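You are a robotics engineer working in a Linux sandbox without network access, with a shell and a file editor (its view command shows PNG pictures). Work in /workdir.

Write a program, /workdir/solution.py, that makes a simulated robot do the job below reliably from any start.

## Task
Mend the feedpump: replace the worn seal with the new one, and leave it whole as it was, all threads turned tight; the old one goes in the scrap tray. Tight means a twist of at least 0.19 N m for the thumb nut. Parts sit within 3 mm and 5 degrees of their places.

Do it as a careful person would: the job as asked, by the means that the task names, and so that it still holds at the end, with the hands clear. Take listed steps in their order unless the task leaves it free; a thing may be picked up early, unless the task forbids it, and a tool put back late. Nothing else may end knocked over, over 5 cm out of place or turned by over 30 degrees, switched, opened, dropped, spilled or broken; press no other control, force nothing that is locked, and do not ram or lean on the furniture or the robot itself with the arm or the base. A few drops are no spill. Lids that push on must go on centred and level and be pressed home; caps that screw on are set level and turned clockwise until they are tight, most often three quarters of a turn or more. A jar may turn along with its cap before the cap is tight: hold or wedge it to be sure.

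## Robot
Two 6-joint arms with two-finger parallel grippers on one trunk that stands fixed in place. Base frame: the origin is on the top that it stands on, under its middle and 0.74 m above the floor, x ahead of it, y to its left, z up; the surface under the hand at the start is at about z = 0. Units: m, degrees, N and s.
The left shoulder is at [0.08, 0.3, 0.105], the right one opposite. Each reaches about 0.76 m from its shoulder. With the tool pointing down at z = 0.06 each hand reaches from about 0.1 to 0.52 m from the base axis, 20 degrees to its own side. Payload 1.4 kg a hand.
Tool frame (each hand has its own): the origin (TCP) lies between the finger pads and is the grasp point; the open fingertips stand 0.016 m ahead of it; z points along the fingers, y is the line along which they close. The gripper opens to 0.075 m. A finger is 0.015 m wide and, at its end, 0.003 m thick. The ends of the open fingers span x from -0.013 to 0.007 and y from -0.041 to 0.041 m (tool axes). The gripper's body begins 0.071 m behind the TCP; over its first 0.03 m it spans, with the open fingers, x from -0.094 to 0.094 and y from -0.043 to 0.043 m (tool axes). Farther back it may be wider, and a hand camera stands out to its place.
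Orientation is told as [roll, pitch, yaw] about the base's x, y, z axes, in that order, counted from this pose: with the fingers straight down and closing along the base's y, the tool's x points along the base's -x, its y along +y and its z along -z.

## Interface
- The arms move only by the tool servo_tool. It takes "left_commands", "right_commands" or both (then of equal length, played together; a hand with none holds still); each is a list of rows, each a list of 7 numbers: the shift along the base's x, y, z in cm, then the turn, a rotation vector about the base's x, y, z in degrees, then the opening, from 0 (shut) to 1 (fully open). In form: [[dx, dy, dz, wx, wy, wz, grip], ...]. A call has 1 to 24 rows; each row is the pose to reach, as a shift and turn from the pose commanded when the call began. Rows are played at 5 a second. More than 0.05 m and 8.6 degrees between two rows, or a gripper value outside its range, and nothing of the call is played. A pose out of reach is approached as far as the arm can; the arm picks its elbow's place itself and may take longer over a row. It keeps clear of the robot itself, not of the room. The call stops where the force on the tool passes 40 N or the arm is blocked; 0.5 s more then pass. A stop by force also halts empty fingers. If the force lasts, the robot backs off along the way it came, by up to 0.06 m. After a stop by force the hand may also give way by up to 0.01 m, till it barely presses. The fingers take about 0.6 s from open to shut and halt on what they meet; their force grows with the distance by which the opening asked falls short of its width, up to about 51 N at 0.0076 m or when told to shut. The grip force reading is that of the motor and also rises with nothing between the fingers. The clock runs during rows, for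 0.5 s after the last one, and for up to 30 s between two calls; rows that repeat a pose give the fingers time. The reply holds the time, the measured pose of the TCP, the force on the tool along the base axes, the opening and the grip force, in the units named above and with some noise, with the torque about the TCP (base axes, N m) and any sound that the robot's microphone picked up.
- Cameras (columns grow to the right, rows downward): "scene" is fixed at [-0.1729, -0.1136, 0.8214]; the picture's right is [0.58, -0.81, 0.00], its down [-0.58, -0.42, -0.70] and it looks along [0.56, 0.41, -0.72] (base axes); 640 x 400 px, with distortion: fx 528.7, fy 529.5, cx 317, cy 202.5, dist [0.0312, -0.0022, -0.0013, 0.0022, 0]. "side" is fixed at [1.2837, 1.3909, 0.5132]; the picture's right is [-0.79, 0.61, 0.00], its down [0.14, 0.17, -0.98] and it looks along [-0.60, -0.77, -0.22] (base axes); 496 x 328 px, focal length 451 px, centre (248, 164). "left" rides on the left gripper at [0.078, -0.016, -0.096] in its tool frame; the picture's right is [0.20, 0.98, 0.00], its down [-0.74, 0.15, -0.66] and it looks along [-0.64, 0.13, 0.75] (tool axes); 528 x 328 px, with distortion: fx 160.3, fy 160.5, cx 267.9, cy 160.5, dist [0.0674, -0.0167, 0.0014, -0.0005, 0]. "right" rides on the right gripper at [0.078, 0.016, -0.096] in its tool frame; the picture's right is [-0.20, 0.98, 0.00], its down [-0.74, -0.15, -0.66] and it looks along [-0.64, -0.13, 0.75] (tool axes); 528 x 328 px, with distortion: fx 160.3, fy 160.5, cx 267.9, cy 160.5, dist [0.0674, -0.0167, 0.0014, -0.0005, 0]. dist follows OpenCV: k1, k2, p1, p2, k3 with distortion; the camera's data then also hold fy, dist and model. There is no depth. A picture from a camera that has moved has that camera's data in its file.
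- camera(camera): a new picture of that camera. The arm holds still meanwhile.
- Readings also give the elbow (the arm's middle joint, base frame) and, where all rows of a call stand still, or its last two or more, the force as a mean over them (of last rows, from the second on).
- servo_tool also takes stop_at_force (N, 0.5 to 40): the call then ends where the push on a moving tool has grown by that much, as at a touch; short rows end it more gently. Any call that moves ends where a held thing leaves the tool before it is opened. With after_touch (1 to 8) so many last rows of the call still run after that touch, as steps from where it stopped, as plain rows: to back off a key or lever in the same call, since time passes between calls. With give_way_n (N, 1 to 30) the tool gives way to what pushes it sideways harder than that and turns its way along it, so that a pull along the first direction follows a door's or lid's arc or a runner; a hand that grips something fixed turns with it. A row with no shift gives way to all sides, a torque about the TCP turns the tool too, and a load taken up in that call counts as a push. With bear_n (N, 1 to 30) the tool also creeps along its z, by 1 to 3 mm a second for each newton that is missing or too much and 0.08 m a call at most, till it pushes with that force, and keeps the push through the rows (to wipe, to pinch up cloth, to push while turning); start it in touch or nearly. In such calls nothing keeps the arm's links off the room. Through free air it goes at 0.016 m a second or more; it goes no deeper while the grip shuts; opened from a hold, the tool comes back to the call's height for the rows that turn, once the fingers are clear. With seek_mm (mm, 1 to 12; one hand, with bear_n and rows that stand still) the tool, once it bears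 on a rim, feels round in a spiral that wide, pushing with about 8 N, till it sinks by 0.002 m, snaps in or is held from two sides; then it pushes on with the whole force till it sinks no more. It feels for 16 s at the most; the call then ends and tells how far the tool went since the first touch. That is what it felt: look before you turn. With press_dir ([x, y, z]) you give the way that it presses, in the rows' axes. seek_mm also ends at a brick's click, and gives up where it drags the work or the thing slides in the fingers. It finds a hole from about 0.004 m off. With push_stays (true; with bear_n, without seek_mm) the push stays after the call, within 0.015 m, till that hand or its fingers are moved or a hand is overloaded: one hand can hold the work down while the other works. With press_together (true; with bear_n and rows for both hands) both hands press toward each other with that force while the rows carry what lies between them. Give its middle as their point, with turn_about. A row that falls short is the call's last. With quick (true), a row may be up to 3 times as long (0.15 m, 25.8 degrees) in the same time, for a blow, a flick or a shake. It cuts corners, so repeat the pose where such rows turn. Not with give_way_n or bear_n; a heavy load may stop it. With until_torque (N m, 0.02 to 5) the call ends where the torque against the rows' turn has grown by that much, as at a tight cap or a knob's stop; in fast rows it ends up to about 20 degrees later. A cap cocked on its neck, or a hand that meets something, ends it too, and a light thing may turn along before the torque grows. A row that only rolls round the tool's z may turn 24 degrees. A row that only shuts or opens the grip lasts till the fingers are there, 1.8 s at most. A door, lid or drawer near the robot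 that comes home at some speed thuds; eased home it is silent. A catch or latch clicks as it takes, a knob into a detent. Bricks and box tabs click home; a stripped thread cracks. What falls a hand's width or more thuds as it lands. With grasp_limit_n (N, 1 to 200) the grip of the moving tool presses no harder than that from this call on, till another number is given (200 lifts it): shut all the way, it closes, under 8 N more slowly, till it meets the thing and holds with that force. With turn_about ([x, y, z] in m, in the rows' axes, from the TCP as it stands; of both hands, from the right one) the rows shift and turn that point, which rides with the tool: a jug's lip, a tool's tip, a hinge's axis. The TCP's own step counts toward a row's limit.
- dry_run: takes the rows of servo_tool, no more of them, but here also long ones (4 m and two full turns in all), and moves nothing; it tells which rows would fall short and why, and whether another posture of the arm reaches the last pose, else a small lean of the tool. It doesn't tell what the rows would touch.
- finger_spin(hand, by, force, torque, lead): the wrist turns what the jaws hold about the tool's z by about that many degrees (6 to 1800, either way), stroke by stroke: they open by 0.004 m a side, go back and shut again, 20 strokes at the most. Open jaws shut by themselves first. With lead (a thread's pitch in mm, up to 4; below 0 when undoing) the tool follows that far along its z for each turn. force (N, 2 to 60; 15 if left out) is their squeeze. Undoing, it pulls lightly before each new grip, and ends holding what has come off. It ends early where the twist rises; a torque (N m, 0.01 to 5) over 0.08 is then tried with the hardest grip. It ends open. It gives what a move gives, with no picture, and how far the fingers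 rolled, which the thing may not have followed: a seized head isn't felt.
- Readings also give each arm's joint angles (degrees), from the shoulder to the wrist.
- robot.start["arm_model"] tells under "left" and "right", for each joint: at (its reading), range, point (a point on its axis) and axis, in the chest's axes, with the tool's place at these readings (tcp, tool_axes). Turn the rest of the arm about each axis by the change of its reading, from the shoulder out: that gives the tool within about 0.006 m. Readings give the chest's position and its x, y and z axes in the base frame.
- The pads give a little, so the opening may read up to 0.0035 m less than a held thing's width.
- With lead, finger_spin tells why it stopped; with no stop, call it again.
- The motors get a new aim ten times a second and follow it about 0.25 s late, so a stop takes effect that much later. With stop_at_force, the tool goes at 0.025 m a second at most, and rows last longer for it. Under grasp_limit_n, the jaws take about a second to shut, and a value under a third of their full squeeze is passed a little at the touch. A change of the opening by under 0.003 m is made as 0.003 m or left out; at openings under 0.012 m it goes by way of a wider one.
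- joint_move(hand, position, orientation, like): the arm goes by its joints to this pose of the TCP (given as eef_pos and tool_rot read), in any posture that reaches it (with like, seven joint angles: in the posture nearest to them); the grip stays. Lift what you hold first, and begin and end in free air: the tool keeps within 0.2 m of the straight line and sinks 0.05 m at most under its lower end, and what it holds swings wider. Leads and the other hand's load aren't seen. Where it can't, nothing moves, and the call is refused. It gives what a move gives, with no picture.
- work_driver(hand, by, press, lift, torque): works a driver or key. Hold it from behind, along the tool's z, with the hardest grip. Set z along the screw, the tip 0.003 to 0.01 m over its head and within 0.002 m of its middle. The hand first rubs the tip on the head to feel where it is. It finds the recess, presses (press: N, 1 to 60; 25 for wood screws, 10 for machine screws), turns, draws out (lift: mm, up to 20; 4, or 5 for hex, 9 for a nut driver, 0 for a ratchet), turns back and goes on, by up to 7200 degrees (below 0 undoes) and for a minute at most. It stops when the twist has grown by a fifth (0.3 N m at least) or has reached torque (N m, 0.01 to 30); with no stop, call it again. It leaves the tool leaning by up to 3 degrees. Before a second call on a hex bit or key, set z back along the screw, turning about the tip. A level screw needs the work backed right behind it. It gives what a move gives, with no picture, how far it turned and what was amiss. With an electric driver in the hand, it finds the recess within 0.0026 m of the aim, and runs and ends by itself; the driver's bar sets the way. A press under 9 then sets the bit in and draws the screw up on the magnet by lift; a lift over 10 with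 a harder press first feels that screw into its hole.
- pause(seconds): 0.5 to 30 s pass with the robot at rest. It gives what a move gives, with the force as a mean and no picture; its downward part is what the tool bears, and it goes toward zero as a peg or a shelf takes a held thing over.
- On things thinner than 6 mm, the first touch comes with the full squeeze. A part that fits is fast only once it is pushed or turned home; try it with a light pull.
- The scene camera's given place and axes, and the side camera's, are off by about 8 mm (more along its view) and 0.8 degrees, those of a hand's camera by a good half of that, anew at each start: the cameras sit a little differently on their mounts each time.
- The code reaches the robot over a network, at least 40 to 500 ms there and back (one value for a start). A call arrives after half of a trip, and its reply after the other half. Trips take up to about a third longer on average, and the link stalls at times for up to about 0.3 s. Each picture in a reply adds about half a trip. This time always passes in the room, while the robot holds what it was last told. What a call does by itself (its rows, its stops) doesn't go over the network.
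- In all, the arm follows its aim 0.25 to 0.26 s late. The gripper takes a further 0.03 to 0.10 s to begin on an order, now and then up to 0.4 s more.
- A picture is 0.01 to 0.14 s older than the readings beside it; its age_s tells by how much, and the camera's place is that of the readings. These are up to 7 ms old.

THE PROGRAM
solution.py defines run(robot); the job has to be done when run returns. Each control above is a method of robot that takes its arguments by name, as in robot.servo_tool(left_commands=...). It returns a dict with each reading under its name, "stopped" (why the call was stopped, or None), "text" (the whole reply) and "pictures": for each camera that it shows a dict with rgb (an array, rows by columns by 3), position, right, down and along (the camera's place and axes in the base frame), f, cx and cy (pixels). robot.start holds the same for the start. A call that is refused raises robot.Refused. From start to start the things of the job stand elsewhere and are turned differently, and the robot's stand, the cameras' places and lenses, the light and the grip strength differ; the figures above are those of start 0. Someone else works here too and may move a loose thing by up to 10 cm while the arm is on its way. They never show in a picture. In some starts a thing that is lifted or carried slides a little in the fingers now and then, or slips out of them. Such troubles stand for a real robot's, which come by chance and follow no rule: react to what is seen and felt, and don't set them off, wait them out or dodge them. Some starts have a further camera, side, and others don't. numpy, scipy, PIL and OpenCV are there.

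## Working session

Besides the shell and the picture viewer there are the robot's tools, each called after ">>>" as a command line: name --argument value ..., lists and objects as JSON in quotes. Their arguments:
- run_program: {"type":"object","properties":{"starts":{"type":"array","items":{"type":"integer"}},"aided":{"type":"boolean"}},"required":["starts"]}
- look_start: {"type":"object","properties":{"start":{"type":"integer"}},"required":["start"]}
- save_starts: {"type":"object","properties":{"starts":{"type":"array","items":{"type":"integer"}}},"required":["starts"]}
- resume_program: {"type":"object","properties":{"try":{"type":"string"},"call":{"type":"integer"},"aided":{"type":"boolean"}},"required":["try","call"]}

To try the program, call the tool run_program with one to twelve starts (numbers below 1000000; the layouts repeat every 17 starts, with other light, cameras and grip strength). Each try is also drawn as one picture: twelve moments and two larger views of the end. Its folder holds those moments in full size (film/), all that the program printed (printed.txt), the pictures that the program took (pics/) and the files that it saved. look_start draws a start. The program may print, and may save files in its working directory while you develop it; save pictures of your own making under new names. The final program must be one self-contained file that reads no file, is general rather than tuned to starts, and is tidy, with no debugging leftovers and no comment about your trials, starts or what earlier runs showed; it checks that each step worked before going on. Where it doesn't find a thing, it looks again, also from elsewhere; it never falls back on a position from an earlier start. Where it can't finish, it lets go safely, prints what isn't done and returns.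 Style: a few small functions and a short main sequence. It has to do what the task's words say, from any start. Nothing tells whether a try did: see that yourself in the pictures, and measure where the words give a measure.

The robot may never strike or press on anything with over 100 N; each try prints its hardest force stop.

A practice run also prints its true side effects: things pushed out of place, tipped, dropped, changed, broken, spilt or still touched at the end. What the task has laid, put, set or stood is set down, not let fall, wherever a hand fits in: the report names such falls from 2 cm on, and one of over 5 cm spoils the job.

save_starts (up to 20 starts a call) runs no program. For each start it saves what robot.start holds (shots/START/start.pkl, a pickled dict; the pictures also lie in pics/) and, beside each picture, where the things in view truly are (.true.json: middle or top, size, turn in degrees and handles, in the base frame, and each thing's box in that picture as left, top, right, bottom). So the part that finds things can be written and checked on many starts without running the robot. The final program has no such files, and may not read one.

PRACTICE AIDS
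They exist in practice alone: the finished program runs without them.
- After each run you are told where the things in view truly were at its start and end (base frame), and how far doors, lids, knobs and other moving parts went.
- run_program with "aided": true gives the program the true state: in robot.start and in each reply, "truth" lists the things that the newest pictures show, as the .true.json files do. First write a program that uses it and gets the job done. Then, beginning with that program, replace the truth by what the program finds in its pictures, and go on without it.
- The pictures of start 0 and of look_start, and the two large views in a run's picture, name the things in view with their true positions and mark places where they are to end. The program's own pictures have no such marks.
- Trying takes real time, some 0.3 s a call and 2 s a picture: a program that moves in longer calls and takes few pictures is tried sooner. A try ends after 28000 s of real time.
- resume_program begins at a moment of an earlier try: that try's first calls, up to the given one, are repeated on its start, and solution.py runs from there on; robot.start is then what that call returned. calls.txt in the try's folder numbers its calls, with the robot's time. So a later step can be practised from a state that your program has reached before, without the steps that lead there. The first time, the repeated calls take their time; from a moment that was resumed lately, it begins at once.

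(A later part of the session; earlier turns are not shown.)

```bash
cd /workdir && sed -n 262,512p p5_job.py
```

```text
        """New pictures of a place from three sides, each from as low as there is room."""
        arm, pump = self.arm, self.pump
        for swing in (0, 90, -90):
            tools = (arm.leaned(arm.above(place, height, swing)) for height in range(80, 241, 20))
            tool = next((T for T in tools if arm.margin(T) > 1 and self.clearance(arm.angles_for(T)) > 12), None)
            if tool is not None and self.route(tool, 4):
                self.travel(tool)
                view = self.look()
                seen, share = self.fit_pump(view, pump.at)
                yield self.frame(view, pump.at @ inv(seen) @ arm.tool) if self.shows_pump(view, seen, share) else view

    def rank(self, thing, leads, views):
        """The poses of these leads, each scored by the three pictures that show it best. Each lead keeps its evidence."""
        for (k, view), (T, _, signs) in product(enumerate(views), leads):
            if len(signs) == k:
                signs.append(self.evidence(view, thing, *follow(view, thing.solids, T, freedom(2, 1.5, thing.middle))))
        return [(T, weight * sum(sorted(signs)[-3:])) for T, weight, signs in leads]

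    def hunt(self, thing, near, views=(), within=60):
        """Looks for a thing, first near a place and then all round the pump, till pictures from close by agree on its pose."""
        place, seen, leads, visited = near[:3, 3], [], [], []
        places = [place, place + 55 * unit((place - self.arm.chain.shoulder) * (1, 1, 0)), *carry(self.pump.at, ROUND_THE_PUMP)]
        thing.at, thing.last_at = None, near
        while places and len(visited) < 15:
            visited.append(pose(places.pop(0)))
            for view in views or self.lookouts(visited[-1][:3, 3]):
                seen.append(view)
                leads += [(T, usual / (1 + (apart(T, near) / 600) ** 2), []) for T, _, usual in self.sightings(view, thing, near)]
            views, ranked = (), self.rank(thing, leads, seen)
            T, score = best(ranked, (near, 0))
            far, promise = best([one for one in ranked if all(apart(one[0], U) > within for U in visited)], (near, 0))
            if score > max(promise, 1.3):
                flips = [pose(thing.middle, turn) @ pose(-thing.middle) for turn in (0 * Z, *(180 * np.eye(3)))]
                if thing in (self.head, self.bar):
                    T = likeliest(seen, thing.solids, [T @ flip for flip in flips if thing is self.head or (T @ flip)[2, 2] > -0.3])
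                thing.at = T if self.askew(thing, T) else self.laid(thing, T)
                return
            if promise > 0.8:
                places.insert(0, far[:3, 3])
        raise Setback(f"the {thing.name} is nowhere to be seen")

    def check(self, thing, view, mm):
        """Corrects the place of a thing on the bench, if the picture shows it there."""
        ways = level(freedom((mm, mm, 0)) if len(thing.turns) == 1 else freedom((mm, mm, mm / 3), 2 * Z), thing.at)
        starts = [pose((x, y, 0)) @ thing.at for x, y in product((0, -mm, mm), repeat=2)]
        fits = find(view, thing.solids, starts, ways) + [follow(view, thing.solids, T, ways / 3) for T in starts]
        T, share = best((T, share * max(self.tint(view, thing, T), 0 if thing.round else 0.6)) for T, share in fits)
        there = share > 0.85 * thing.least_fit and apart(T, thing.at) < 3 * mm
        if there:
            thing.at = T
        return there

    def look_at(self, thing, mm):
        """Tells whether a thing is still about where it was, and if not, finds it."""
        was = thing.at
        if not self.check(thing, self.look(), mm):
            self.hunt(thing, was)
            return False
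        return apart(thing.at, was) < 12

    def elbow_room(self, angles):
        """The free space between the pump and the arm's two long links."""
        _, shoulder, elbow, wrist, *_ = self.arm.chain.joints(angles)[0]
        bones = carry(inv(self.pump.at), np.vstack([np.linspace(shoulder, elbow, 12), np.linspace(elbow, wrist, 12)]))
        return min(solid.gap(bones) for solid in self.pump.solids) - ARM_RADIUS

    def clearance(self, angles):
        """The room round the hand and the arm at these joint angles, also over the bench."""
        hand = self.hand(self.arm.pose_at(angles), max(self.arm.width, self.arm.opening))
        return min(self.room(hand), self.elbow_room(angles), *(lowest(*piece) for piece in hand))

    def route(self, goal, room):
        """The lowest way to a goal that leaves this room: how far it rises at both ends, and the joint angles between."""
        arm = self.arm
        ends = arm.pose_at(arm.aim), goal
        heights = np.array([T[2, 3] for T in ends])

        @cache
        def stop(end, lift):
            angles = arm.angles_for(arm.leaned(raised(ends[end], lift)))
            return angles if arm.chain.margin(angles) > -1 and self.clearance(angles) > room else None

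        for up, over in sorted(product(LIFTS, repeat=2), key=lambda lifts: sum(lifts) + 2 * max(lifts + heights)):
            first, last = stop(0, up), stop(1, over)
            if first is not None and last is not None:
                span = difference(arm.pose_at(last), arm.pose_at(first))
                checks = np.linspace(first, last, int(max(norm(span[:3]) / 7, abs(last - first).max() / 2)) + 2)
                if all(self.clearance(angles) > room for k in (2, 0, 1, 3) for angles in checks[k::4]):
                    return up, over, list(np.linspace(first, last, int(max(norm(span[:3]) / self.pace, abs(last - first).max() / 7.5)) + 2))
        return None

    def go(self, goal, room):
        """Goes up, across and down to the goal. Tells whether there was a way."""
        arm, route = self.arm, self.route(goal, room) or self.route(goal, 4)
        if route:
            up, over, way = route
            if up:
                arm.move(arm.pose_at(way[0]), self.pace)
            arm.play(way[1:])
            if over:
                arm.move(goal, self.pace)
        return bool(route)

    def over_pump(self, back, height=CLEAR_HEIGHT, swing=0):
        """The hand over the pump, drawn back by so much toward its shoulder."""
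        arm, middle = self.arm, self.pump.at[:3, 3]
        return arm.leaned(arm.above(middle + back * unit(arm.chain.shoulder - middle), height, swing))

    def travel(self, goal, room=12):
        """Goes to the goal; by way of the pump where there is no straight way."""
        if not (self.go(goal, room) or self.go(self.over_pump(20), room) and self.go(goal, room)):
            raise Setback("the hand finds no clear way")

    def comfort(self, part, at, grip, opening, lift):
        """How well a grip on a part at this pose suits: room round the hand, joint travel left and a free view. At most 0."""
        arm, tool = self.arm, at @ grip
        angles = arm.angles_for(tool)
        reach = min(arm.chain.margin(angles), arm.margin(raised(tool, lift)) + 4)
        if reach < 1 or self.elbow_room(angles) < 4:
            return -99
        room = self.finger_room(part, at, grip, opening)
        eye = carry(inv(self.pump.at) @ tool, arm.mount[:3, 3])
        top = carry(inv(self.pump.at) @ at, [(0, 0, part.height)])
        missed = sum(norm(difference(tool, T)) < 20 for T in part.misses)
        return min(room - 6, 0) + min(room - 15, 0) / 15 + min(reach - 10, 0) / 3 - 3 * hidden(top, eye, PUMP)[0] - 3 * missed - abs(angles - arm.aim)[5] / 400

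    def best_turn(self, part, at, grip, lift):
        """The pose at which to put a part down, turned as suits the hand if the part is round; and how well that suits."""
        options = [at @ pose(turn=Z * turn) for turn in (range(0, 360, 15) if part.round else [0])]
        return best((T, self.comfort(part, T, grip, part.width + 12, lift)) for T in options)

    def best_seating(self, part, grip):
        return self.best_turn(part, self.pump.at @ part.seat, grip, part.post - part.seat[2, 3])

    def best_grip(self, part, at, rise, lift):
        """The grip for a part at this pose that also serves at its seat, and the shift sideways that leaves most room."""
        options = []
        for lean in part.leans:
            for turn in range(0, 360, 15 if part.round else 180):
                grip = part.grip(lean, turn, rise)
                if turn == 0 or not part.round:
                    later = self.best_seating(part, grip)[1]
                options += [(T, self.comfort(part, at, T, part.width + 12, lift) + later / 3 - lean / 20 - abs(side) / 3)
                            for side in (0, -3.5, 3.5) for T in [grip @ pose(Y * side)]]
            grip, score = best(options)
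            if score > -0.7 - lean / 20:
                break
        return grip

    def righting_grips(self, part):
        """Grips for a part that lies askew or cramped: each with its lean, the opening that it needs, and how well it suits."""
        alongs, depths = ([0], [3]) if part.round else ([-27, 0, 27], [3, 12] if part is self.head else [3])
        for along, depth, turn, side, lean in product(alongs, depths, range(0, 360, 15), (0, -3, 3), (-20, 0, 20, 38)):
            spot = part.at @ pose(part.middle + X * along)
            grip = inv(part.at) @ upright(spot, spot[2, 3] - depth) @ pose(turn=Z * turn) @ pose((-part.hold, side, 0)) @ part.grip(lean)
            skew = abs(grip[2, 1]) if part.round else norm(grip[[0, 2], 1])
            opening, squared = min(part.width + 12 + part.height * skew, FULL_OPENING), part.squared(grip)
            if skew < 0.65 and abs(grip[0, 1]) < 0.2 + part.round and lowest(gripper(0), part.at @ grip) > 0:
                if all(gap_between(gripper(part.width + 6), squared, [solid], np.eye(4)) > 1 for solid in part.solids[1:]):
                    score = 3 * self.comfort(part, part.at, grip, opening, 30) - 20 * skew - abs(side) - (abs(along) + abs(lean)) / 20
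                    yield grip, lean, opening, score + depth / 4

    def righting(self, part):
        """The best of those grips, its opening, and the part's pose on the bench once the hand has changed its lean."""
        options = []
        for (grip, lean, opening, score), other in product(self.righting_grips(part), (-60, -42, -20, 0, 20, 40, 60)):
            squared = part.squared(grip)
            rest = part.grip(other) @ inv(squared)
            rest = inv(upright(rest, min(lowest(part.solids, rest), lowest(gripper(0), rest @ squared)))) @ rest
            if score > -200 and lowest(part.solids, rest) < 10:
                rolls_left = sum(tilt(rest) > balance for balance in BALANCE_TILTS)
                options.append(((grip, opening, rest), score - 25 * rolls_left - tilt(rest) / 4 - abs(other) / 20))
        choice = best(options, (None, 0))[0]
        return choice if choice and self.finger_room(part, part.at, *choice[:2]) > -1 else None

    def free_spot(self, part):
        """A clear place on the bench, on an arc beside and before the pump, where the held part can be put down."""
        known = [thing for thing in self.things + self.obstacles if thing.at is not None]
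        spots = sorted(product(range(-240, 241, 20), range(-200, 21, 20), [0]), key=lambda spot: abs(norm(spot) - 145))
        for turn, spot in product(sorted(range(-150, 181, 30), key=abs), spots):
            at = self.pump.at @ pose(spot, Z * turn)
            if all(gap_between(part.solids, at @ self.rest, thing.solids, thing.at) > thing.berth for thing in known):
                at, comfort = self.best_turn(part, at, self.rest @ self.grip, 40)
                if comfort > -1 and self.room(self.hand(raised(at @ self.rest @ self.grip, 130), FULL_OPENING)) > 20:
                    return at @ self.rest
        raise Setback(f"there is no room for the {part.name}")


# ---------------------------------------------------------------- the job

TURNING_HEIGHT, SWEEP = 132, 105
SNUG, TIGHT, LOOSENING = 0.2, (0.35, 0.28), 1.0
FEELING = [(0, 0), (0, 0), (1.5, 0), (-1.5, 0), (0, 1.5), (0, -1.5)]


class Job(Bench):
    def begin(self):
        """Picks the arm, and finds the pump, the tray and the new seal."""
        self.spot_pump()
        self.arm, other = sorted(self.arms, key=lambda arm: norm(arm.chain.shoulder - self.pump.at[:3, 3]))
        self.obstacles = [self.leaflet, Thing("mast", MAST, at=np.eye(4)), Thing("other hand", gripper(FULL_OPENING), at=other.tool),
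                          *(Thing("foot", ROBOT_FOOT, at=pose(arm.chain.shoulder)) for arm in self.arms)]
        self.arm.rise(CLEAR_HEIGHT - self.arm.tool[2, 3])
        if self.arm.find_mount() < GOOD_FIT:
            raise Setback("the hand camera does not see its fingers well")
        views = self.measure_pump()
        self.find_leaflet(views)
        for thing in (self.tray, self.new_seal):
            self.hunt(thing, self.pump.at, views, within=500)

    def approach(self, tool, opening):
        self.arm.opening = opening
        self.travel(tool)
        self.arm.settle(tool, 2)

    def hold(self, part, at, slack=3):
        """Shuts the fingers on a part at this pose."""
        arm = self.arm
        arm.shut()
        if not -3 < arm.width + 1 - part.width < slack:
            if arm.width < part.width or not self.on_post(part, at):
                self.lose(part, at, may_hang=at[2, 3] > BLOCK_TOP - 5)
            part.misses.append(arm.tool)
            arm.open(max(arm.width, part.width) + 12)
            raise Setback(f"the fingers missed the {part.name}")
        self.held, self.grip, self.rest = part, part.squared(inv(at) @ arm.tool), np.eye(4)
        self.remove(part)

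    def lift(self):
        """Lifts the held part straight up, off the posts or the bench, and makes up for its weight."""
        arm, part = self.arm, self.held
        foot = lowest(part.solids, self.held_at())
        goal = arm.leaned(raised(arm.tool, max(part.post + 12 - foot, 12) if foot > BLOCK_TOP - 5 else 20))
        arm.move(goal, pace=8)
        if (goal - arm.tool)[2, 3] > 5:
            arm.settle(goal, 3)
        self.still_held()

    def slipped(self):
        return self.held and self.arm.width < self.held.width - 5

    def still_held(self):
        if self.slipped():
            raise Setback(f"the {self.held.name} slipped from the fingers")

    def bring(self, at):
        """Carries the held part to above a place, and looks whether it has slid down in the fingers on the way."""
        arm, part = self.arm, self.held
        slides = np.arange(0, part.height - 10, 6)
        self.travel(arm.leaned(raised(at @ self.grip, 10 + max(slides, default=0))))
        self.still_held()
```

```bash
cd /workdir && cat p4_arm.py p3_things.py
```

```text
# ---------------------------------------------------------------- the arm

JOINTS = [0, 1, 3, 4, 5, 6]
SHAKE, MOST_SAG = np.array([0.8, 1.3, -1.3, 1.0, 1.0, 0.9]), 11
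DROOP, MIDDLE_REACH = 0.0135, 280


class Setback(Exception):
    """Something is not as it should be, and the step has to begin again."""


class Chain:
    """The kinematics of one arm, in the base frame."""

    def __init__(self, start, hand):
        model, chest = start["arm_model"][hand], np.array(start["chest position"])
        self.at, self.range = np.array(model["at"])[JOINTS], np.array(model["range"])[JOINTS]
        self.points, self.axes = 1000 * (np.array(model["point"])[JOINTS] + chest), unit(np.array(model["axis"])[JOINTS])
        self.tool = pose(1000 * (model["tcp"] + chest))
        self.tool[:3, :3] = Rotation.from_matrix(np.array(model["tool_axes"]).T).as_matrix()
        self.shoulder = self.points[0] * (1, 1, 0)

    def joints(self, angles):
        """The joints' places and axes, and the tool's pose."""
        T, points, axes = np.eye(4), [], []
        for point, axis, angle in zip(self.points, self.axes, angles - self.at):
            points.append(carry(T, point))
            axes.append(T[:3, :3] @ axis)
            joint = pose(point, axis * angle)
            joint[:3, 3] -= joint[:3, :3] @ point
            T = T @ joint
        return points, axes, T @ self.tool

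    def forward(self, angles):
        """The tool's pose, and its shift and turn for a degree of each joint."""
        points, axes, T = self.joints(angles)
        return T, np.c_[np.cross(np.radians(axes), T[:3, 3] - points), axes].T

    def droop(self, tool, offsets):
        """How much lower the tool hangs than at middle reach: a soft shoulder gives the more, the farther the arm reaches."""
        return -DROOP * offsets[1] * (apart(tool, pose(self.shoulder)) - MIDDLE_REACH)

    def bent(self, angles, offsets):
        """The tool's pose when the joints are off their readings by these offsets."""
        tool = self.forward(angles + offsets)[0]
        return raised(tool, -self.droop(tool, offsets))

    def solve(self, goal):
        """The joint angles for a tool pose; far beyond the joints' range if there are none."""
        angles = np.array([0, 20, 80, 80, 90, 0.0])
        for _ in range(30):
            T, J = self.forward(angles)
            miss = difference(goal, T)
            if np.abs(miss).max() < 0.002:
                return angles
            step = np.linalg.solve(J.T @ J + 1e-4 * np.eye(6), J.T @ miss)
            angles += step * min(1, 30 / np.abs(step).max())
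        return np.full(6, 999.0)

    def margin(self, angles):
        """How many degrees the joints have left."""
        return min(np.min(angles - self.range[:, 0]), np.min(self.range[:, 1] - angles))


class Arm:
    """One arm. It takes true poses: `offsets` and `bias` correct its readings, `lead` makes up for its sag."""

    def __init__(self, robot, hand):
        self.robot, self.hand, self.chain = robot, hand, Chain(robot.start, hand)
        self.offsets, self.bias, self.opening = np.zeros(6), np.zeros(6), FULL_OPENING
        self.note(robot.start)
        self.start_afresh()
        self.mount = self.given_mount = inv(self.read) @ View(robot.start["pictures"][hand]).eye

    def note(self, reply):
        turn = Rotation.from_euler("xyz", reply[self.hand + "_tool_rot"], degrees=True).as_rotvec(degrees=True)
        self.read = pose(1000 * np.array(reply[self.hand + "_eef_pos"]), turn) @ DOWN
        self.angles = self.chain.solve(self.read)
        self.width, self.stopped = 1000 * reply[self.hand + "_width"], reply.get("stopped") or ""

    def start_afresh(self):
        """Takes the pose that the arm reads for the one that it was sent to."""
        self.sent, self.aim, self.lead, self.empty_lead = self.read, self.angles, np.zeros(6), np.zeros(6)

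    def pose_at(self, angles):
        return moved(self.chain.bent(angles, self.offsets), self.bias)

    def angles_for(self, tool):
        tool = moved(tool, -self.bias)
        return self.chain.solve(raised(tool, self.chain.droop(tool, self.offsets))) - self.offsets

    @property
    def tool(self):
        return self.pose_at(self.angles)

    def margin(self, tool):
        return self.chain.margin(self.angles_for(tool))

    def above(self, point, height, swing=0):
        """The upright hand over a point, turned by swing from facing away from its shoulder."""
        out = (point - self.chain.shoulder) * (1, 1, 0)
        x, y, _ = out * max(1, LEAST_REACH / norm(out))
        return pose(self.chain.shoulder + (x, y, height), Z * (np.degrees(np.arctan2(y, x)) + swing)) @ DOWN

    def leaned(self, tool, margin=2):
        """The pose, leaned about the fingertips and away from the shoulder as far as the wrist needs."""
        tip = carry(tool, FINGERTIP * Z)
        axis = np.cross(unit((tip - self.chain.shoulder) * (1, 1, 0)), Z)
        leans = (pose(tip, axis * angle) @ pose(-tip) @ tool for angle in [*range(6), *range(6, 46, 3)])
        return next((T for T in leans if self.margin(T) > margin), tool)

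    def play(self, way, openings=None, **options):
        """Runs through a list of joint angles, each with its opening."""
        if min(map(self.chain.margin, way)) < min(self.chain.margin(self.angles), 0) - 3:
            raise Setback("a pose is out of reach")
        rows, last, longest = [], self.sent, np.array([45, 8.4]) * (3 if options.get("quick") else 1)
        for angles, opening in zip(way, openings or [self.opening] * len(way)):
            step = difference(self.chain.forward(angles + self.lead)[0], last)
            n = int(max(norm(step.reshape(2, 3), axis=1) / longest)) + 1
            rows += [(moved(last, step * k / n), opening) for k in range(1, n + 1)]
            last = rows[-1][0]
        for first in range(0, len(rows), 24):
            part = rows[first:first + 24]
            commands = [np.r_[difference(T, self.sent) * (0.1, 0.1, 0.1, 1, 1, 1), opening / FULL_OPENING].tolist() for T, opening in part]
            self.note(self.robot.servo_tool(**{self.hand + "_commands": commands}, **options))
            (self.sent, self.opening), self.aim = part[-1], way[-1]
            if self.stopped:
                self.start_afresh()
                if "until_torque" in options and ("torque" in self.stopped or "left the tool" in self.stopped):
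                    return
                raise Setback(self.stopped)

    def line(self, goal, pace):
        start = self.pose_at(self.aim)
        step = difference(goal, start)
        n = int(max(norm(step[:3]) / pace, norm(step[3:]) / 8.2)) + 1
        return [self.angles_for(moved(start, step * k / n)) for k in range(1, n + 1)]

    def move(self, goal, pace=25):
        self.play(self.line(goal, pace))

    def rise(self, by):
        self.move(self.leaned(raised(self.tool, by)), pace=10)

    def back_off(self):
        """Rises into free air, where what the arm reads is again what it was told."""
        self.ease(self.leaned(raised(self.tool, 25)), pace=10)
        self.start_afresh()

    def ease(self, goal, pace=12, rests=0):
        """Goes straight to the goal and, after so many rows of rest, works the joints' friction off with a small fading shake."""
        way = self.line(goal, pace)
        self.play(way[:-1] + way[-1:] * rests + [way[-1] + SHAKE * (1 - k / 10) * (-1) ** k for k in range(11)])

    def settle(self, goal, within=1.0, pace=12):
        """Eases to a goal in free air till the hand is there, learning how the arm sags."""
        for _ in range(4):
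            self.ease(goal, pace)
            lead = self.lead + self.aim - self.angles
            if norm(self.chain.forward(self.aim)[1][:3] @ lead) > (MOST_SAG if self.opening else 3 * MOST_SAG):
                self.lead = self.empty_lead = np.zeros(6)
                raise Setback("something is in the hand's way")
            self.lead = lead
            if norm(difference(goal, self.tool)) < within:
                return

    def rub(self, goal, radius=8):
        """Circles round a goal that lies beyond what the hand touches, so that a hole finds its post."""
        ks = np.arange(24)
        radii = radius * np.minimum(1, np.minimum(0.3 + ks / 8, (24 - ks) / 4))
        self.play([self.angles_for(pose((r * np.cos(0.7 * k), r * np.sin(0.7 * k), 1)) @ goal) for k, r in zip(ks, radii)])
        self.ease(goal)

    def touch_down(self, goal, deepest=15):
        """Lowers the hand past the goal till something bears it. Gives how high above the goal that is."""
        for depth in range(5, deepest + 1, 5):
            self.ease(raised(goal, -depth), pace=5, rests=2)
            height = (self.tool - goal)[2, 3]
            if height > 2 - depth:
                break
        return height

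    def shut(self):
        self.empty_lead = self.lead
        self.play([self.aim] * 2, [0, 0])

    def open(self, opening):
        """Stops pushing, then opens the fingers."""
        self.lead = self.empty_lead if self.opening == 0 else self.lead
        self.play([self.angles] * 3, [self.opening, opening, opening])

    def look(self):
        view = View(self.robot.camera(camera=self.hand)["pictures"][self.hand])
        self.angles = self.chain.solve(view.eye @ inv(self.given_mount))
        return view

    def find_mount(self):
        """Finds where the hand camera truly sits, from the open fingers in its picture."""
        view = self.look()
        view.eye = self.given_mount
        fingers, share = find(view, finger_outline(self.width), [np.eye(4)], freedom(4, 0.3, view.eye[:3, 3]))[0]
        self.mount = inv(fingers) @ self.given_mount
        return share


class Survey:
    """Where the pump stands and how the arm's joints are off, from the sightings of the pump."""

    def __init__(self, arm, guess):
        self.arm, self.guess, self.sightings, self.values = arm, guess, [], np.r_[arm.offsets, 0, 0, 0]

    def pump(self, values):
        return moved(self.guess, np.r_[values[6:8], 0, 0, 0, values[8]])

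    def add(self, tool):
        """Takes the tool's pose in the pump's frame, as just seen. Gives the pump's pose."""
        arm = self.arm
        self.sightings.append((arm.angles, tool))

        def misses(values):
            pump = self.pump(values)
            return np.concatenate([difference(pump @ seen, arm.chain.bent(angles, values[:6])) / (0.8, 0.8, 0.8, 0.2, 0.2, 0.2)
                                   for angles, seen in self.sightings] + [values / (1, 2.5, 2.5, 2.5, 2, 2, 20, 20, 5)])
        self.values = least_squares(misses, self.values, loss="soft_l1", max_nfev=8).x
        arm.offsets = self.values[:6]
        arm.bias = difference(self.pump(self.values) @ tool, arm.chain.bent(arm.angles, arm.offsets))
        return self.pump(self.values)


# ---------------------------------------------------------------- the things of the job

DOWN, HALF_TURN = np.diag([-1.0, 1.0, -1.0, 1.0]), pose(turn=180 * Z)
FULL_OPENING, FINGERTIP = 75, 16
FINGER_OUTLINE = np.array([[5.5, 23.2, -49.9], [5.4, 7.4, -11.7], [5.2, 4.7, 4.2], [5.2, 2.3, 17], [3.2, 0.2, 16],
                           [-5.9, 0.2, 16], [-16.8, 0, 3.5], [-48.3, 2, -32]])
FINGER_KNEE = [[5.4, 0, -12], [5.4, 7.6, -12], [-31, 0, -12], [-31, 7.6, -12]]
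FINGER_PIECES = (FINGER_KNEE + [[5.3, 0, 16.5], [5.3, 2.5, 16.5], [-6, 0, 16.5], [-6, 2.5, 16.5]],
                 FINGER_KNEE + [[7, 0, -70], [7, 32, -70], [-65, 0, -55], [-65, 26, -55]])
GRIPPER_BODY = [Box(94, 48, -125, -64), Round(45, -230, -125)]


@cache
def gripper(width):
    """The gripper's solids in the tool's frame, at this opening."""
    return [Solid((piece + Y * width / 2) * (1, side, 1)) for piece in FINGER_PIECES for side in (1, -1)] + GRIPPER_BODY


def finger_outline(width):
    """The fingers' edges as the hand camera sees them, on a token body that hides nothing."""
    outlines = [(FINGER_OUTLINE + Y * width / 2) * (1, side, 1) for side in (1, -1)]
    lines = [segment(a, b, 3) for outline in outlines for a, b in zip(outline, outline[1:])]
    return [Solid([0 * X, 0.1 * X, 0.1 * Y, 0.1 * Z], np.vstack(lines))]


# The pump's frame: x along the line of its studs, y toward its motor, z up from the bench.
STUDS, STUD_TOP, PLUNGER_TOP, BLOCK_TOP, PLATE_TOP, TRAY_FLOOR = (28, -28), 126, 95.3, 62.4, 8.2, 4
PUMP = [Box(84.3, 54.3, 0, PLATE_TOP), Box(47.3, 32.8, PLATE_TOP, 40, colour="green"), Box(43.9, 26, 40, 46),
        Box(38.8, 19.9, 46, BLOCK_TOP, colour="tan"), Placed(Round(16.9, 33, 92.8), pose(Z * 28, -90 * X))]
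POSTS = [Solid(Round(radius, z0, z1).corners + X * x) for x, radius, z0, z1 in
         [(0, 11.5, 62, 70), (0, 4.5, 70, PLUNGER_TOP), *((x, 2.5, 62, STUD_TOP) for x in STUDS)]]
BOLTS = [Solid(Round(6, PLATE_TOP, 12.5).corners + (x, y, 0)) for x in (-70, 70) for y in (-40, 40)]
QUARTERS = [pose(turn=Z * turn) for turn in range(0, 360, 90)]
TRAY_RIM = np.vstack([carry_edges(T, segment((54, -47, 25), (54, 47, 25))) for T in QUARTERS])
TRAY = [Solid(Box(54, 54, 0, TRAY_FLOOR).corners, TRAY_RIM, "red")] + [Solid(carry(T, Box(2, 54, 0, 25).corners + 52 * X)) for T in QUARTERS]
HOLE = Round(2.4, -0.4, 0).corners
OUTLET, INLET = pose(Z * 30, X * 90), pose(Z * 30, X * -90)
HEAD = [Box(38.8, 19.8, 0, 40, [circle(11.5, 0 * Z), *(circle(3.4, (x, 0, z)) for x in STUDS for z in (0, 40))]),
        *(Placed(Round(7, 20, 25.5), side) for side in (OUTLET, INLET)),
        Placed(Round(4.6, 25.5, 31), OUTLET, "red"), Placed(Round(4.6, 25.5, 31), INLET),
        *(Solid(HOLE + (-28, 0, z), colour="dark") for z in (40, 0.4))]
BAR = [Box(38.8, 12.9, 0, 8.7, [circle(3.4, (x, 0, z)) for x in STUDS for z in (0, 8.7)], "black"),
       *(Solid(HOLE + (-28, 0, z), colour="dark") for z in (8.7, 0.4))]
NUT = [Round(13.1, 3.8, 12.9, [circle(3, Z * 12.9)]), Round(8.6, 0, 3.8, [circle(3, 0 * Z)]),
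       *(Solid(HOLE + Z * z, colour="dark") for z in (12.9, 0.4))]
COLLAR = [Round(11, 0, 9, [circle(5.4, Z * 9)], "blue")]
NEW_SEAL = [Round(10.5, 0, 10, colour="yellow")]
WORN_SEAL = [Round(10.5, 0, 10, [circle(4.5, Z * 10)], "tan")]
LEAFLET = [Solid([(x, y, z) for x in (-210, 210) for y, z in ((0, 0), (134, 265), (193, 0))])]
ROBOT_FOOT = [Box(45, 105, 0, 10), Round(60, 0, 160)]
MAST = [Round(55, 0, 55), Round(35, 55, 400)]
ARM_RADIUS, LEAST_REACH = 72, 135
GOOD_FIT, FAINT_FIT = 0.42, 0.27


class Thing:
    """Something on the bench. `turns` are the headings to try when looking for it, `berth` the room to leave round it.

    `tips` holds the tilts about its x and y at which it can lie, each with the weight to give to a sighting of it so.
    """

    def __init__(self, name, solids, turns=(0,), berth=22, at=None):
        self.name, self.solids, self.turns, self.berth, self.at = name, list(solids), turns, berth, at
        self.last_at, self.may_hang, self.tips, self.least_fit = None, False, {(0, 0): 1}, GOOD_FIT
        self.middle, self.painted = solids[0].middle, [solid for solid in solids if solid.colour]
        self.round, self.height = isinstance(solids[0], Round), solids[0].corners[:, 2].max()

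    def tipped(self, tip):
        """Its pose when it is tipped so and lies on the origin."""
        T = pose(turn=(*tip, 0))
        return pose(-lowest(self.solids, T) * Z - carry(T, self.middle) * (X + Y)) @ T


class Part(Thing):
    """A part that rests at `seat` on the pump, round a post that ends at `post`; screwed tight it sits `thread` lower.

    The fingers take it across its `width`, `hold` along its x from its middle, with one of the `leans`.
    """

    def __init__(self, name, solids, tips, width, seat, post, hold=0, leans=(0, 12, 24, 36), turns=(0,), berth=28, thread=0):
        super().__init__(name, solids, turns, berth)
        self.width, self.seat, self.post, self.hold, self.leans = width, pose(seat), post, hold, leans
        size = solids[0].size
        self.home, self.envelope = raised(self.seat, -thread), Box(28 + size, 12 + size, 0, post + 1.4 * size)
        self.tips, self.least_fit, self.misses = {**self.tips, **tips}, FAINT_FIT, []
        self.seated = [Placed(solid, self.home) for solid in solids]

    def grip(self, lean, turn=0, rise=0):
        """The tool's pose in the part's frame, with the fingers' lowest corner `rise` above the part's foot."""
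        T = pose(turn=Z * turn) @ pose(X * self.hold, Z * 180) @ DOWN @ pose(turn=-lean * Y) @ pose(-FINGERTIP * Z)
        return raised(T, rise - lowest(gripper(0), T))

    def squared(self, grip):
        """A grip as it is once the fingers have shut: they turn the part till it lies against them, and centre it."""
        across = grip[:3, 1]
        face = unit(across * (X + Y if self.round else Y))
        grip = pose(self.middle, np.degrees(np.cross(across, face))) @ pose(-self.middle) @ grip
        return grip @ pose(Y * carry(inv(grip), self.middle)[1])
```

```bash
cd /workdir && cat p1_shapes.py p2_view.py
```

```text
"""Replaces the feed pump's worn seal with the new one, with one arm guided by its hand camera.

Lengths are in mm, angles in degrees, poses are 4 x 4 matrices.
"""
from functools import cache, lru_cache, partial
from itertools import product

import cv2
import numpy as np
from scipy.optimize import differential_evolution, least_squares
from scipy.spatial import ConvexHull
from scipy.spatial.transform import Rotation

# ---------------------------------------------------------------- geometry

X, Y, Z = np.eye(3)
inv, norm = np.linalg.inv, np.linalg.norm


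def pose(shift=(0, 0, 0), turn=(0, 0, 0)):
    """A pose from a shift and a rotation vector."""
    T = np.eye(4)
    T[:3, :3] = cv2.Rodrigues(np.radians(np.asarray(turn, float)))[0]
    T[:3, 3] = shift
    return T


def carry(T, points):
    return np.asarray(points, float) @ T[:3, :3].T + T[:3, 3]


def unit(v):
    return v / np.maximum(norm(v, axis=-1, keepdims=True), 1e-9)


def difference(A, B):
    """The shift and turn, in base axes, that take pose B to pose A."""
    return np.r_[A[:3, 3] - B[:3, 3], Rotation.from_matrix(A[:3, :3] @ B[:3, :3].T).as_rotvec(degrees=True)]


def moved(T, step):
    """Pose T after such a shift and turn."""
    return pose(T[:3, 3] + step[:3], step[3:]) @ pose(-T[:3, 3]) @ T


def raised(T, by):
    return pose(Z * by) @ T


def apart(A, B):
    """The level distance between two poses."""
    return norm((A - B)[:2, 3])


def freedom(mm=0, deg=0, pivot=(0, 0, 0)):
    """The ways in which a pose is uncertain: one twist (shift, turn) per column."""
    shifts, turns = np.eye(3) * mm, np.eye(3) * deg
    twists = np.block([[shifts, 0 * shifts], [np.cross(pivot, np.radians(turns)), turns]]).T
    return twists[:, twists.any(axis=0)]


def segment(a, b, pitch=2.0):
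    """Points along a straight edge, each with the edge's direction."""
    a, b = np.asarray(a, float), np.asarray(b, float)
    n = max(1, round(norm(b - a) / pitch))
    return np.c_[a + np.outer((np.arange(n) + 0.5) / n, b - a), np.tile(unit(b - a), (n, 1))]


def circle(radius, centre, n=None):
    """Points round a level circle, each with the circle's direction."""
    a = np.linspace(0, 2 * np.pi, n or int(np.clip(5 * radius, 16, 56)), endpoint=False)
    spokes = np.c_[np.cos(a), np.sin(a), 0 * a]
    return np.c_[centre + radius * spokes, np.cross(Z, spokes)]


def carry_edges(T, edges):
    return np.c_[carry(T, edges[:, :3]), edges[:, 3:] @ T[:3, :3].T]


# ---------------------------------------------------------------- shapes

class Solid:
    """A convex body, with the edges that a camera can see on it."""

    def __init__(self, corners, lines=(), colour=None):
        self.corners, self.lines, self.colour = np.asarray(corners, float), np.reshape(lines, (-1, 6)), colour
        hull = ConvexHull(self.corners)
        self.planes = np.unique(hull.equations.round(6), axis=0)
        pairs = {tuple(sorted(pair)) for a, b, c in hull.simplices for pair in ((a, b), (b, c), (c, a))}
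        wire = np.vstack([self.corners] + [segment(*self.corners[[a, b]], 3)[:, :3] for a, b in sorted(pairs)])
        self.wire = wire[np.unique(np.floor(wire / 3), axis=0, return_index=True)[1]]
        self.middle = self.corners.mean(axis=0)
        self.size = norm(self.corners - self.middle, axis=1).max()
        rays = np.random.default_rng(0).standard_normal((int(min(30 * self.size, 600)), 3)) * np.ptp(self.corners, axis=0)
        depths = -(self.planes[:, :3] @ self.middle + self.planes[:, 3])
        self.surface = self.middle + rays / (rays @ self.planes[:, :3].T / depths).max(axis=1)[:, None]

    def edges(self, eye):
        return self.lines

    def gap(self, points):
        return (self.planes[:, :3] @ points.T + self.planes[:, 3:]).max(axis=0).min()

    def hides(self, points, eye, skin=0.3):
        normals, offsets = self.planes[:, :3].T, self.planes[:, 3] + skin
        start, end = points @ normals + offsets, eye @ normals + offsets
        crossing = start / np.where(start == end, 1e-9, start - end)
        enter = np.where(start > 0, np.where(end > 0, 2, crossing), 0).max(axis=1)
        leave = np.where((start <= 0) & (end > 0), crossing, 1).min(axis=1)
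        return enter < leave


class Box(Solid):
    """An upright box with half sizes a and b, from height z0 to z1, perhaps with marks on it."""

    def __init__(self, a, b, z0, z1, marks=(), colour=None):
        c = [(x, y, z) for x in (-a, a) for y in (-b, b) for z in (z0, z1)]
        lines = [segment(c[i], c[i + k]) for i in range(8) for k in (1, 2, 4) if not i & k]
        super().__init__(c, np.vstack([*lines, *marks]), colour)


class Round(Solid):
    """An upright cylinder from height z0 to z1, perhaps with marks on it."""

    def __init__(self, radius, z0, z1, marks=(), colour=None):
        self.radius, self.ends = radius, (z0, z1)
        corners = np.vstack([circle(radius, Z * z, 20)[:, :3] for z in self.ends])
        super().__init__(corners, np.vstack([*(circle(radius, Z * z) for z in self.ends), *marks]), colour)

    def edges(self, eye):
        graze = np.arccos(min(1, self.radius / max(np.hypot(*eye[:2]), 1e-9)))
        sides = [segment(*[(self.radius * np.cos(a), self.radius * np.sin(a), z) for z in self.ends], 1.5)
                 for a in np.arctan2(eye[1], eye[0]) + np.array([graze, -graze])]
        return np.vstack([self.lines] + sides)


class Placed(Solid):
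    """A copy of a solid at pose T, with a colour of its own."""

    def __init__(self, solid, T, colour=None):
        super().__init__(carry(T, solid.corners), colour=colour)
        self.solid, self.at = solid, T

    def edges(self, eye):
        return carry_edges(self.at, self.solid.edges(carry(inv(self.at), eye)))


def lowest(solids, T):
    return min(carry(T, solid.corners)[:, 2].min() for solid in solids)


def hidden(points, eye, solids):
    """Which of the points these solids hide from the eye."""
    sight, mask = points.mean(axis=0) - eye, np.zeros(len(points), bool)
    spread, middles = norm(points - eye - sight, axis=1).max(), np.array([solid.middle for solid in solids]) - eye
    misses = norm(middles - np.outer(np.clip(middles @ sight / (sight @ sight), 0, 1), sight), axis=1)
    for solid, miss in zip(solids, misses):
        if miss < solid.size + spread and solid.gap(eye[None]) > 0:
            mask[~mask] = solid.hides(points[~mask], eye)
    return mask


def gap_between(solids, T, others, U):
    """The free space between solids at pose T and others at pose U; below 0 where they overlap."""
    mine, theirs = (np.vstack([solid.wire for solid in group]) for group in (solids, others))
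    mine, theirs = carry(inv(U) @ T, mine), carry(inv(T) @ U, theirs)
    return min(*(solid.gap(mine) for solid in others), *(solid.gap(theirs) for solid in solids))


# ---------------------------------------------------------------- pictures

class View:
    """One picture with its lens. `eye` is the camera's pose, `screens` are (solids, pose) that may hide things."""

    def __init__(self, picture):
        self.rgb = np.asarray(picture["rgb"], np.float32)
        self.size = np.array(self.rgb.shape[1::-1])
        self.f = np.array([picture["f"], picture.get("fy", picture["f"])])
        self.centre = np.array([picture["cx"], picture["cy"]])
        self.dist = np.array(picture.get("dist", np.zeros(5)), float)
        self.eye, self.screens, self.shaded = pose(1000 * np.array(picture["position"])), [], False
        self.eye[:3, :3] = Rotation.from_matrix(np.array([picture[k] for k in ("right", "down", "along")]).T).as_matrix()

    def project(self, points):
        """The pixels of points in the base frame; those out of view land far outside."""
        points = carry(inv(self.eye), points)
        x, y = (points[..., i] / np.maximum(points[..., 2], 1e-3) for i in (0, 1))
        k1, k2, p1, p2, k3 = self.dist
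        r2 = np.minimum(x * x + y * y, 3.5)
        gain = 1 + r2 * (k1 + r2 * (k2 + r2 * k3))
        u, v = x * gain + 2 * p1 * x * y + p2 * (r2 + 2 * x * x), y * gain + 2 * p2 * x * y + p1 * (r2 + 2 * y * y)
        return np.clip(np.stack([u, v], -1) * self.f + self.centre, -9999, 9999)

    def patches(self, solid, height, near):
        """Places on the bench under patches of the solid's colour at this height, the likeliest by size and nearness first."""
        _, _, stats, middles = cv2.connectedComponentsWithStats((self.maps(0)[1][solid.colour] > 0.5).astype(np.uint8))
        lens = np.array([[self.f[0], 0, self.centre[0]], [0, self.f[1], self.centre[1]], [0, 0, 1]])
        rays = np.c_[cv2.undistortPoints(middles[:, None], lens, self.dist)[:, 0], np.ones(len(middles))] @ self.eye[:3, :3].T
        depths = (height - self.eye[2, 3]) / np.minimum(rays[:, 2], -0.01)
        spots = (self.eye[:3, 3] + rays * depths[:, None]) * (1, 1, 0)
        sizes = stats[:, cv2.CC_STAT_AREA] * (depths / self.f[0]) ** 2 / np.sort(np.ptp(solid.corners, axis=0))[1:].prod()
        odd = np.abs(np.log(sizes)) + norm(spots - near[:3, 3], axis=1) / 200
        return [pose(spots[k]) for k in np.argsort(odd) if k and stats[k, cv2.CC_STAT_AREA] > 3 and norm(spots[k]) < 900]

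    def look_up(self, image, pixels, *layer):
        u, v = (np.clip(pixels[..., i] + 0.5, 0, self.size[i] - 1).astype(int) for i in (0, 1))
        return image[(*layer, v, u)]

    @lru_cache(maxsize=8)
    def maps(self, blur):
        """The picture's edge maps and colour maps, blurred by so many pixels."""
        if not blur:
            return edge_maps(self.rgb), colour_maps(self.rgb)
        lines, colours = self.maps(0)
        return np.array([cv2.GaussianBlur(m, (0, 0), blur) for m in lines]), {k: cv2.GaussianBlur(m, (0, 0), blur) for k, m in colours.items()}

    def unhidden(self, points, solids, T):
        """Those points, on solids at pose T, that the picture shows."""
        pixels = self.project(carry(T, points[:, :3]))
        points = points[((pixels > 3) & (pixels < self.size - 4)).all(axis=1)]
        for others, U in [(solids, T)] + [screen for screen in self.screens if screen[0] is not solids]:
            if len(points):
                to_theirs = inv(U)
                points = points[~hidden(carry(to_theirs @ T, points[:, :3]), carry(to_theirs, self.eye[:3, 3]), others)]
        return points

    def edges(self, solids, T):
        eye = carry(inv(T), self.eye[:3, 3])
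        return self.unhidden(np.vstack([solid.edges(eye) for solid in solids]), solids, T)

    def paint(self, solids, T, holes=True):
        """The colour of each coloured solid in view, with points on its visible faces. Small marks do not show in the shade."""
        painted = [solid for solid in (solids[:1] if self.shaded else solids) if solid.colour and (holes or solid.colour != "dark")]
        paint = [(solid, self.unhidden(solid.surface, solids, T)[:80]) for solid in painted]
        return [(solid.colour, points) for solid, points in paint if len(points) > (3 if solid is solids[0] else 15)]

    def tints(self, solids, T, holes=True):
        """For each coloured solid in view, the share of it that has its colour in the picture."""
        return [self.look_up(self.maps(0)[1][colour], self.project(carry(T, points))).mean() for colour, points in self.paint(solids, T, holes)]

    def flow(self, points, T, ways):
        """The pixels of points at pose T, and how they move with each of the ways."""
        moves = ways[:3].T[:, None] + np.cross(np.radians(ways[3:].T)[:, None], points)
        pixels = self.project(carry(T, points))
        return pixels, ((self.project(carry(T, points + 0.01 * moves)) - pixels) / 0.01).transpose(1, 2, 0)

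    def normals(self, edges, T):
        along = self.project(carry(T, edges[:, :3] + 0.01 * edges[:, 3:])) - self.project(carry(T, edges[:, :3]))
        return unit(along)[:, ::-1] * (1, -1)

    def match(self, pixels, normals, reach):
        """For each edge point, the offset to the likeliest edge in the picture and how clear that edge is."""
        offsets = np.arange(-2.5 * reach - 0.5, 2.5 * reach + 0.6, 0.5)
        spots, along = pixels[:, None] + normals[:, None] * offsets[:, None], normals[:, ::-1] * (1, -1)
        step = sum(side * cv2.remap(self.rgb, (spots + (0.6 * side * normals + t * along)[:, None]).astype(np.float32), None,
                                    cv2.INTER_CUBIC, borderMode=cv2.BORDER_REPLICATE) for side in (-1, 1) for t in (-1, 0, 1))
        contrast = norm(step, axis=-1) / 3 ** 1.5
        left, middle, right = contrast[:, :-2], contrast[:, 1:-1], contrast[:, 2:]
        clear = np.where((middle >= left) & (middle > right), middle ** 2 / (middle ** 2 + 36), 0)
        best = np.argmax(clear * np.sqrt(middle) * np.exp(-0.5 * (offsets[1:-1] / reach) ** 2), axis=1)
        a, b, c, clear = (m[np.arange(len(best)), best] for m in (left, middle, right, clear))
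        return offsets[1:-1][best] + np.clip(0.25 * (a - c) / np.minimum(a - 2 * b + c, -1e-6), -0.25, 0.25), clear


def colour_maps(rgb):
    """How much each pixel looks like each of the colours of the job, from 0 to 1."""
    logs, grey = np.log(cv2.GaussianBlur(rgb, (0, 0), 0.7) + 12), np.clip(rgb.mean(axis=-1), 12, 255)
    warm, lush = logs[..., 0] - logs[..., 2], logs[..., 1] - logs[..., 0]
    warm, lush = warm - np.median(warm), lush - np.median(lush)

    def above(value, low, high):
        return np.clip((value - low) / (high - low), 0, 1)

    yellow = above(warm + lush, 0.3, 0.55) * above(lush, -0.42, -0.32)
    return {"green": above(lush, 0.12, 0.35) * above(warm + lush, -0.08, 0.02),
            "red": above(-lush, 0.45, 0.8),
            "tan": above(warm, 0.12, 0.28) * above(-warm, -0.75, -0.6) * above(lush, -0.35, -0.25) * (1 - cv2.dilate(yellow, np.ones((5, 5)))),
            "yellow": yellow,
            "blue": above(-warm - lush, 0.3, 0.6),
            "black": above(np.median(grey) / grey, 1.2, 1.6),
            "dark": above(cv2.medianBlur(grey.astype(np.uint8), 21) / grey, 1.2, 1.7)}


def edge_maps(rgb):
    """How clear an edge is at each pixel, for eight directions of its normal."""
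    smooth = cv2.GaussianBlur(rgb, (0, 0), 0.7)
    gx, gy = (cv2.Sobel(smooth, -1, dx, 1 - dx) / 8 for dx in (1, 0))
    maps = np.array([norm(gx * np.cos(a) + gy * np.sin(a), axis=-1) for a in np.arange(8) * np.pi / 8])
    return ((maps - 0.8 * maps.mean(axis=0)) / (maps.max(axis=0) + 8)).astype(np.float32)


def search(view, solids, T, ways, blurs, tries):
    """Samples poses of solids round T, from coarse to fine, for the best match of edges and colours. Also gives its score."""
    rng, n = np.random.default_rng(0), ways.shape[1]
    amount, spread, score = np.zeros(n), np.eye(n), 0.0
    for blur in blurs:
        edges = rng.permutation(view.edges(solids, T))[:200]
        if len(edges) < 20:
            return T, 0.0
        lines, colours = view.maps(blur)
        normals, (pixels, flow) = view.normals(edges, T), view.flow(edges[:, :3], T, ways)
        bins = np.round(np.arctan2(normals[:, 1], normals[:, 0]) * 8 / np.pi).astype(int) % 8
        paint = [(colours[colour], *view.flow(points, T, ways)) for colour, points in view.paint(solids, T)]
        step = np.zeros(n)
        for _ in range(3):
            steps = np.vstack([step, step + rng.standard_normal((tries, n)) @ spread.T])
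            scores = view.look_up(lines, pixels + np.tensordot(steps, flow, (1, 2)), bins).mean(axis=1) * (1 + blur)
            for image, spots, moves in paint:
                scores += 0.5 * view.look_up(image, spots + np.tensordot(steps, moves, (1, 2))).mean(axis=1) / len(paint)
            scores -= 0.004 * ((amount + steps) ** 2).sum(axis=1)
            step, score = steps[np.argmax(scores)], scores.max()
            spread = np.linalg.cholesky(np.cov(steps[np.argsort(-scores)[:max(tries // 40, 12)]].T) + 1e-4 * np.eye(n))
        amount += step
        T = T @ pose(*(ways @ step).reshape(2, 3))
        spread = 1.5 * spread + 0.1 * np.eye(n)
    return T, float(score)


def fit(view, solids, T, ways):
    """Refines the pose T of solids along the given ways. Also gives the share of their edges that it found."""
    amount = np.zeros(ways.shape[1])
    for reach in (2, 1.5, 1, 0.7, 0.7):
        edges = view.edges(solids, T)
        if len(edges) < 20:
            return T, 0.0
        normals, (pixels, flow) = view.normals(edges, T), view.flow(edges[:, :3], T, ways)
        offset, clear = view.match(pixels, normals, reach)
        J, step = np.einsum("ni,nik->nk", normals, flow), 0 * amount
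        for _ in range(5):
            weight = 2 * clear / (1 + ((offset - J @ step) / (0.6 * reach)) ** 2) ** 2
            step = np.linalg.solve(J.T * weight @ J + np.eye(len(step)), J.T @ (weight * offset) - amount)
        amount += step
        T = T @ pose(*(ways @ step).reshape(2, 3))
    return T, float(np.mean(clear * (np.abs(offset - J @ step) < 0.7)))


def follow(view, solids, T, ways):
    """The pose of solids that are known to be near T, and how well they fit there."""
    return fit(view, solids, search(view, solids, T, ways, (1.5, 0.8), 800)[0], ways)


def find(view, solids, starts, ways, most=3):
    """The best fits of solids, as (pose, share), from many rough starting poses."""
    rough = sorted((search(view, solids, T, ways, (3,), 300) for T in starts), key=lambda found: -found[1])
    fine = [fit(view, solids, search(view, solids, T, ways, (3, 1.5, 0.8), 2000)[0], ways) for T, _ in rough[:most]]
    return sorted(fine, key=lambda found: -found[1])
```

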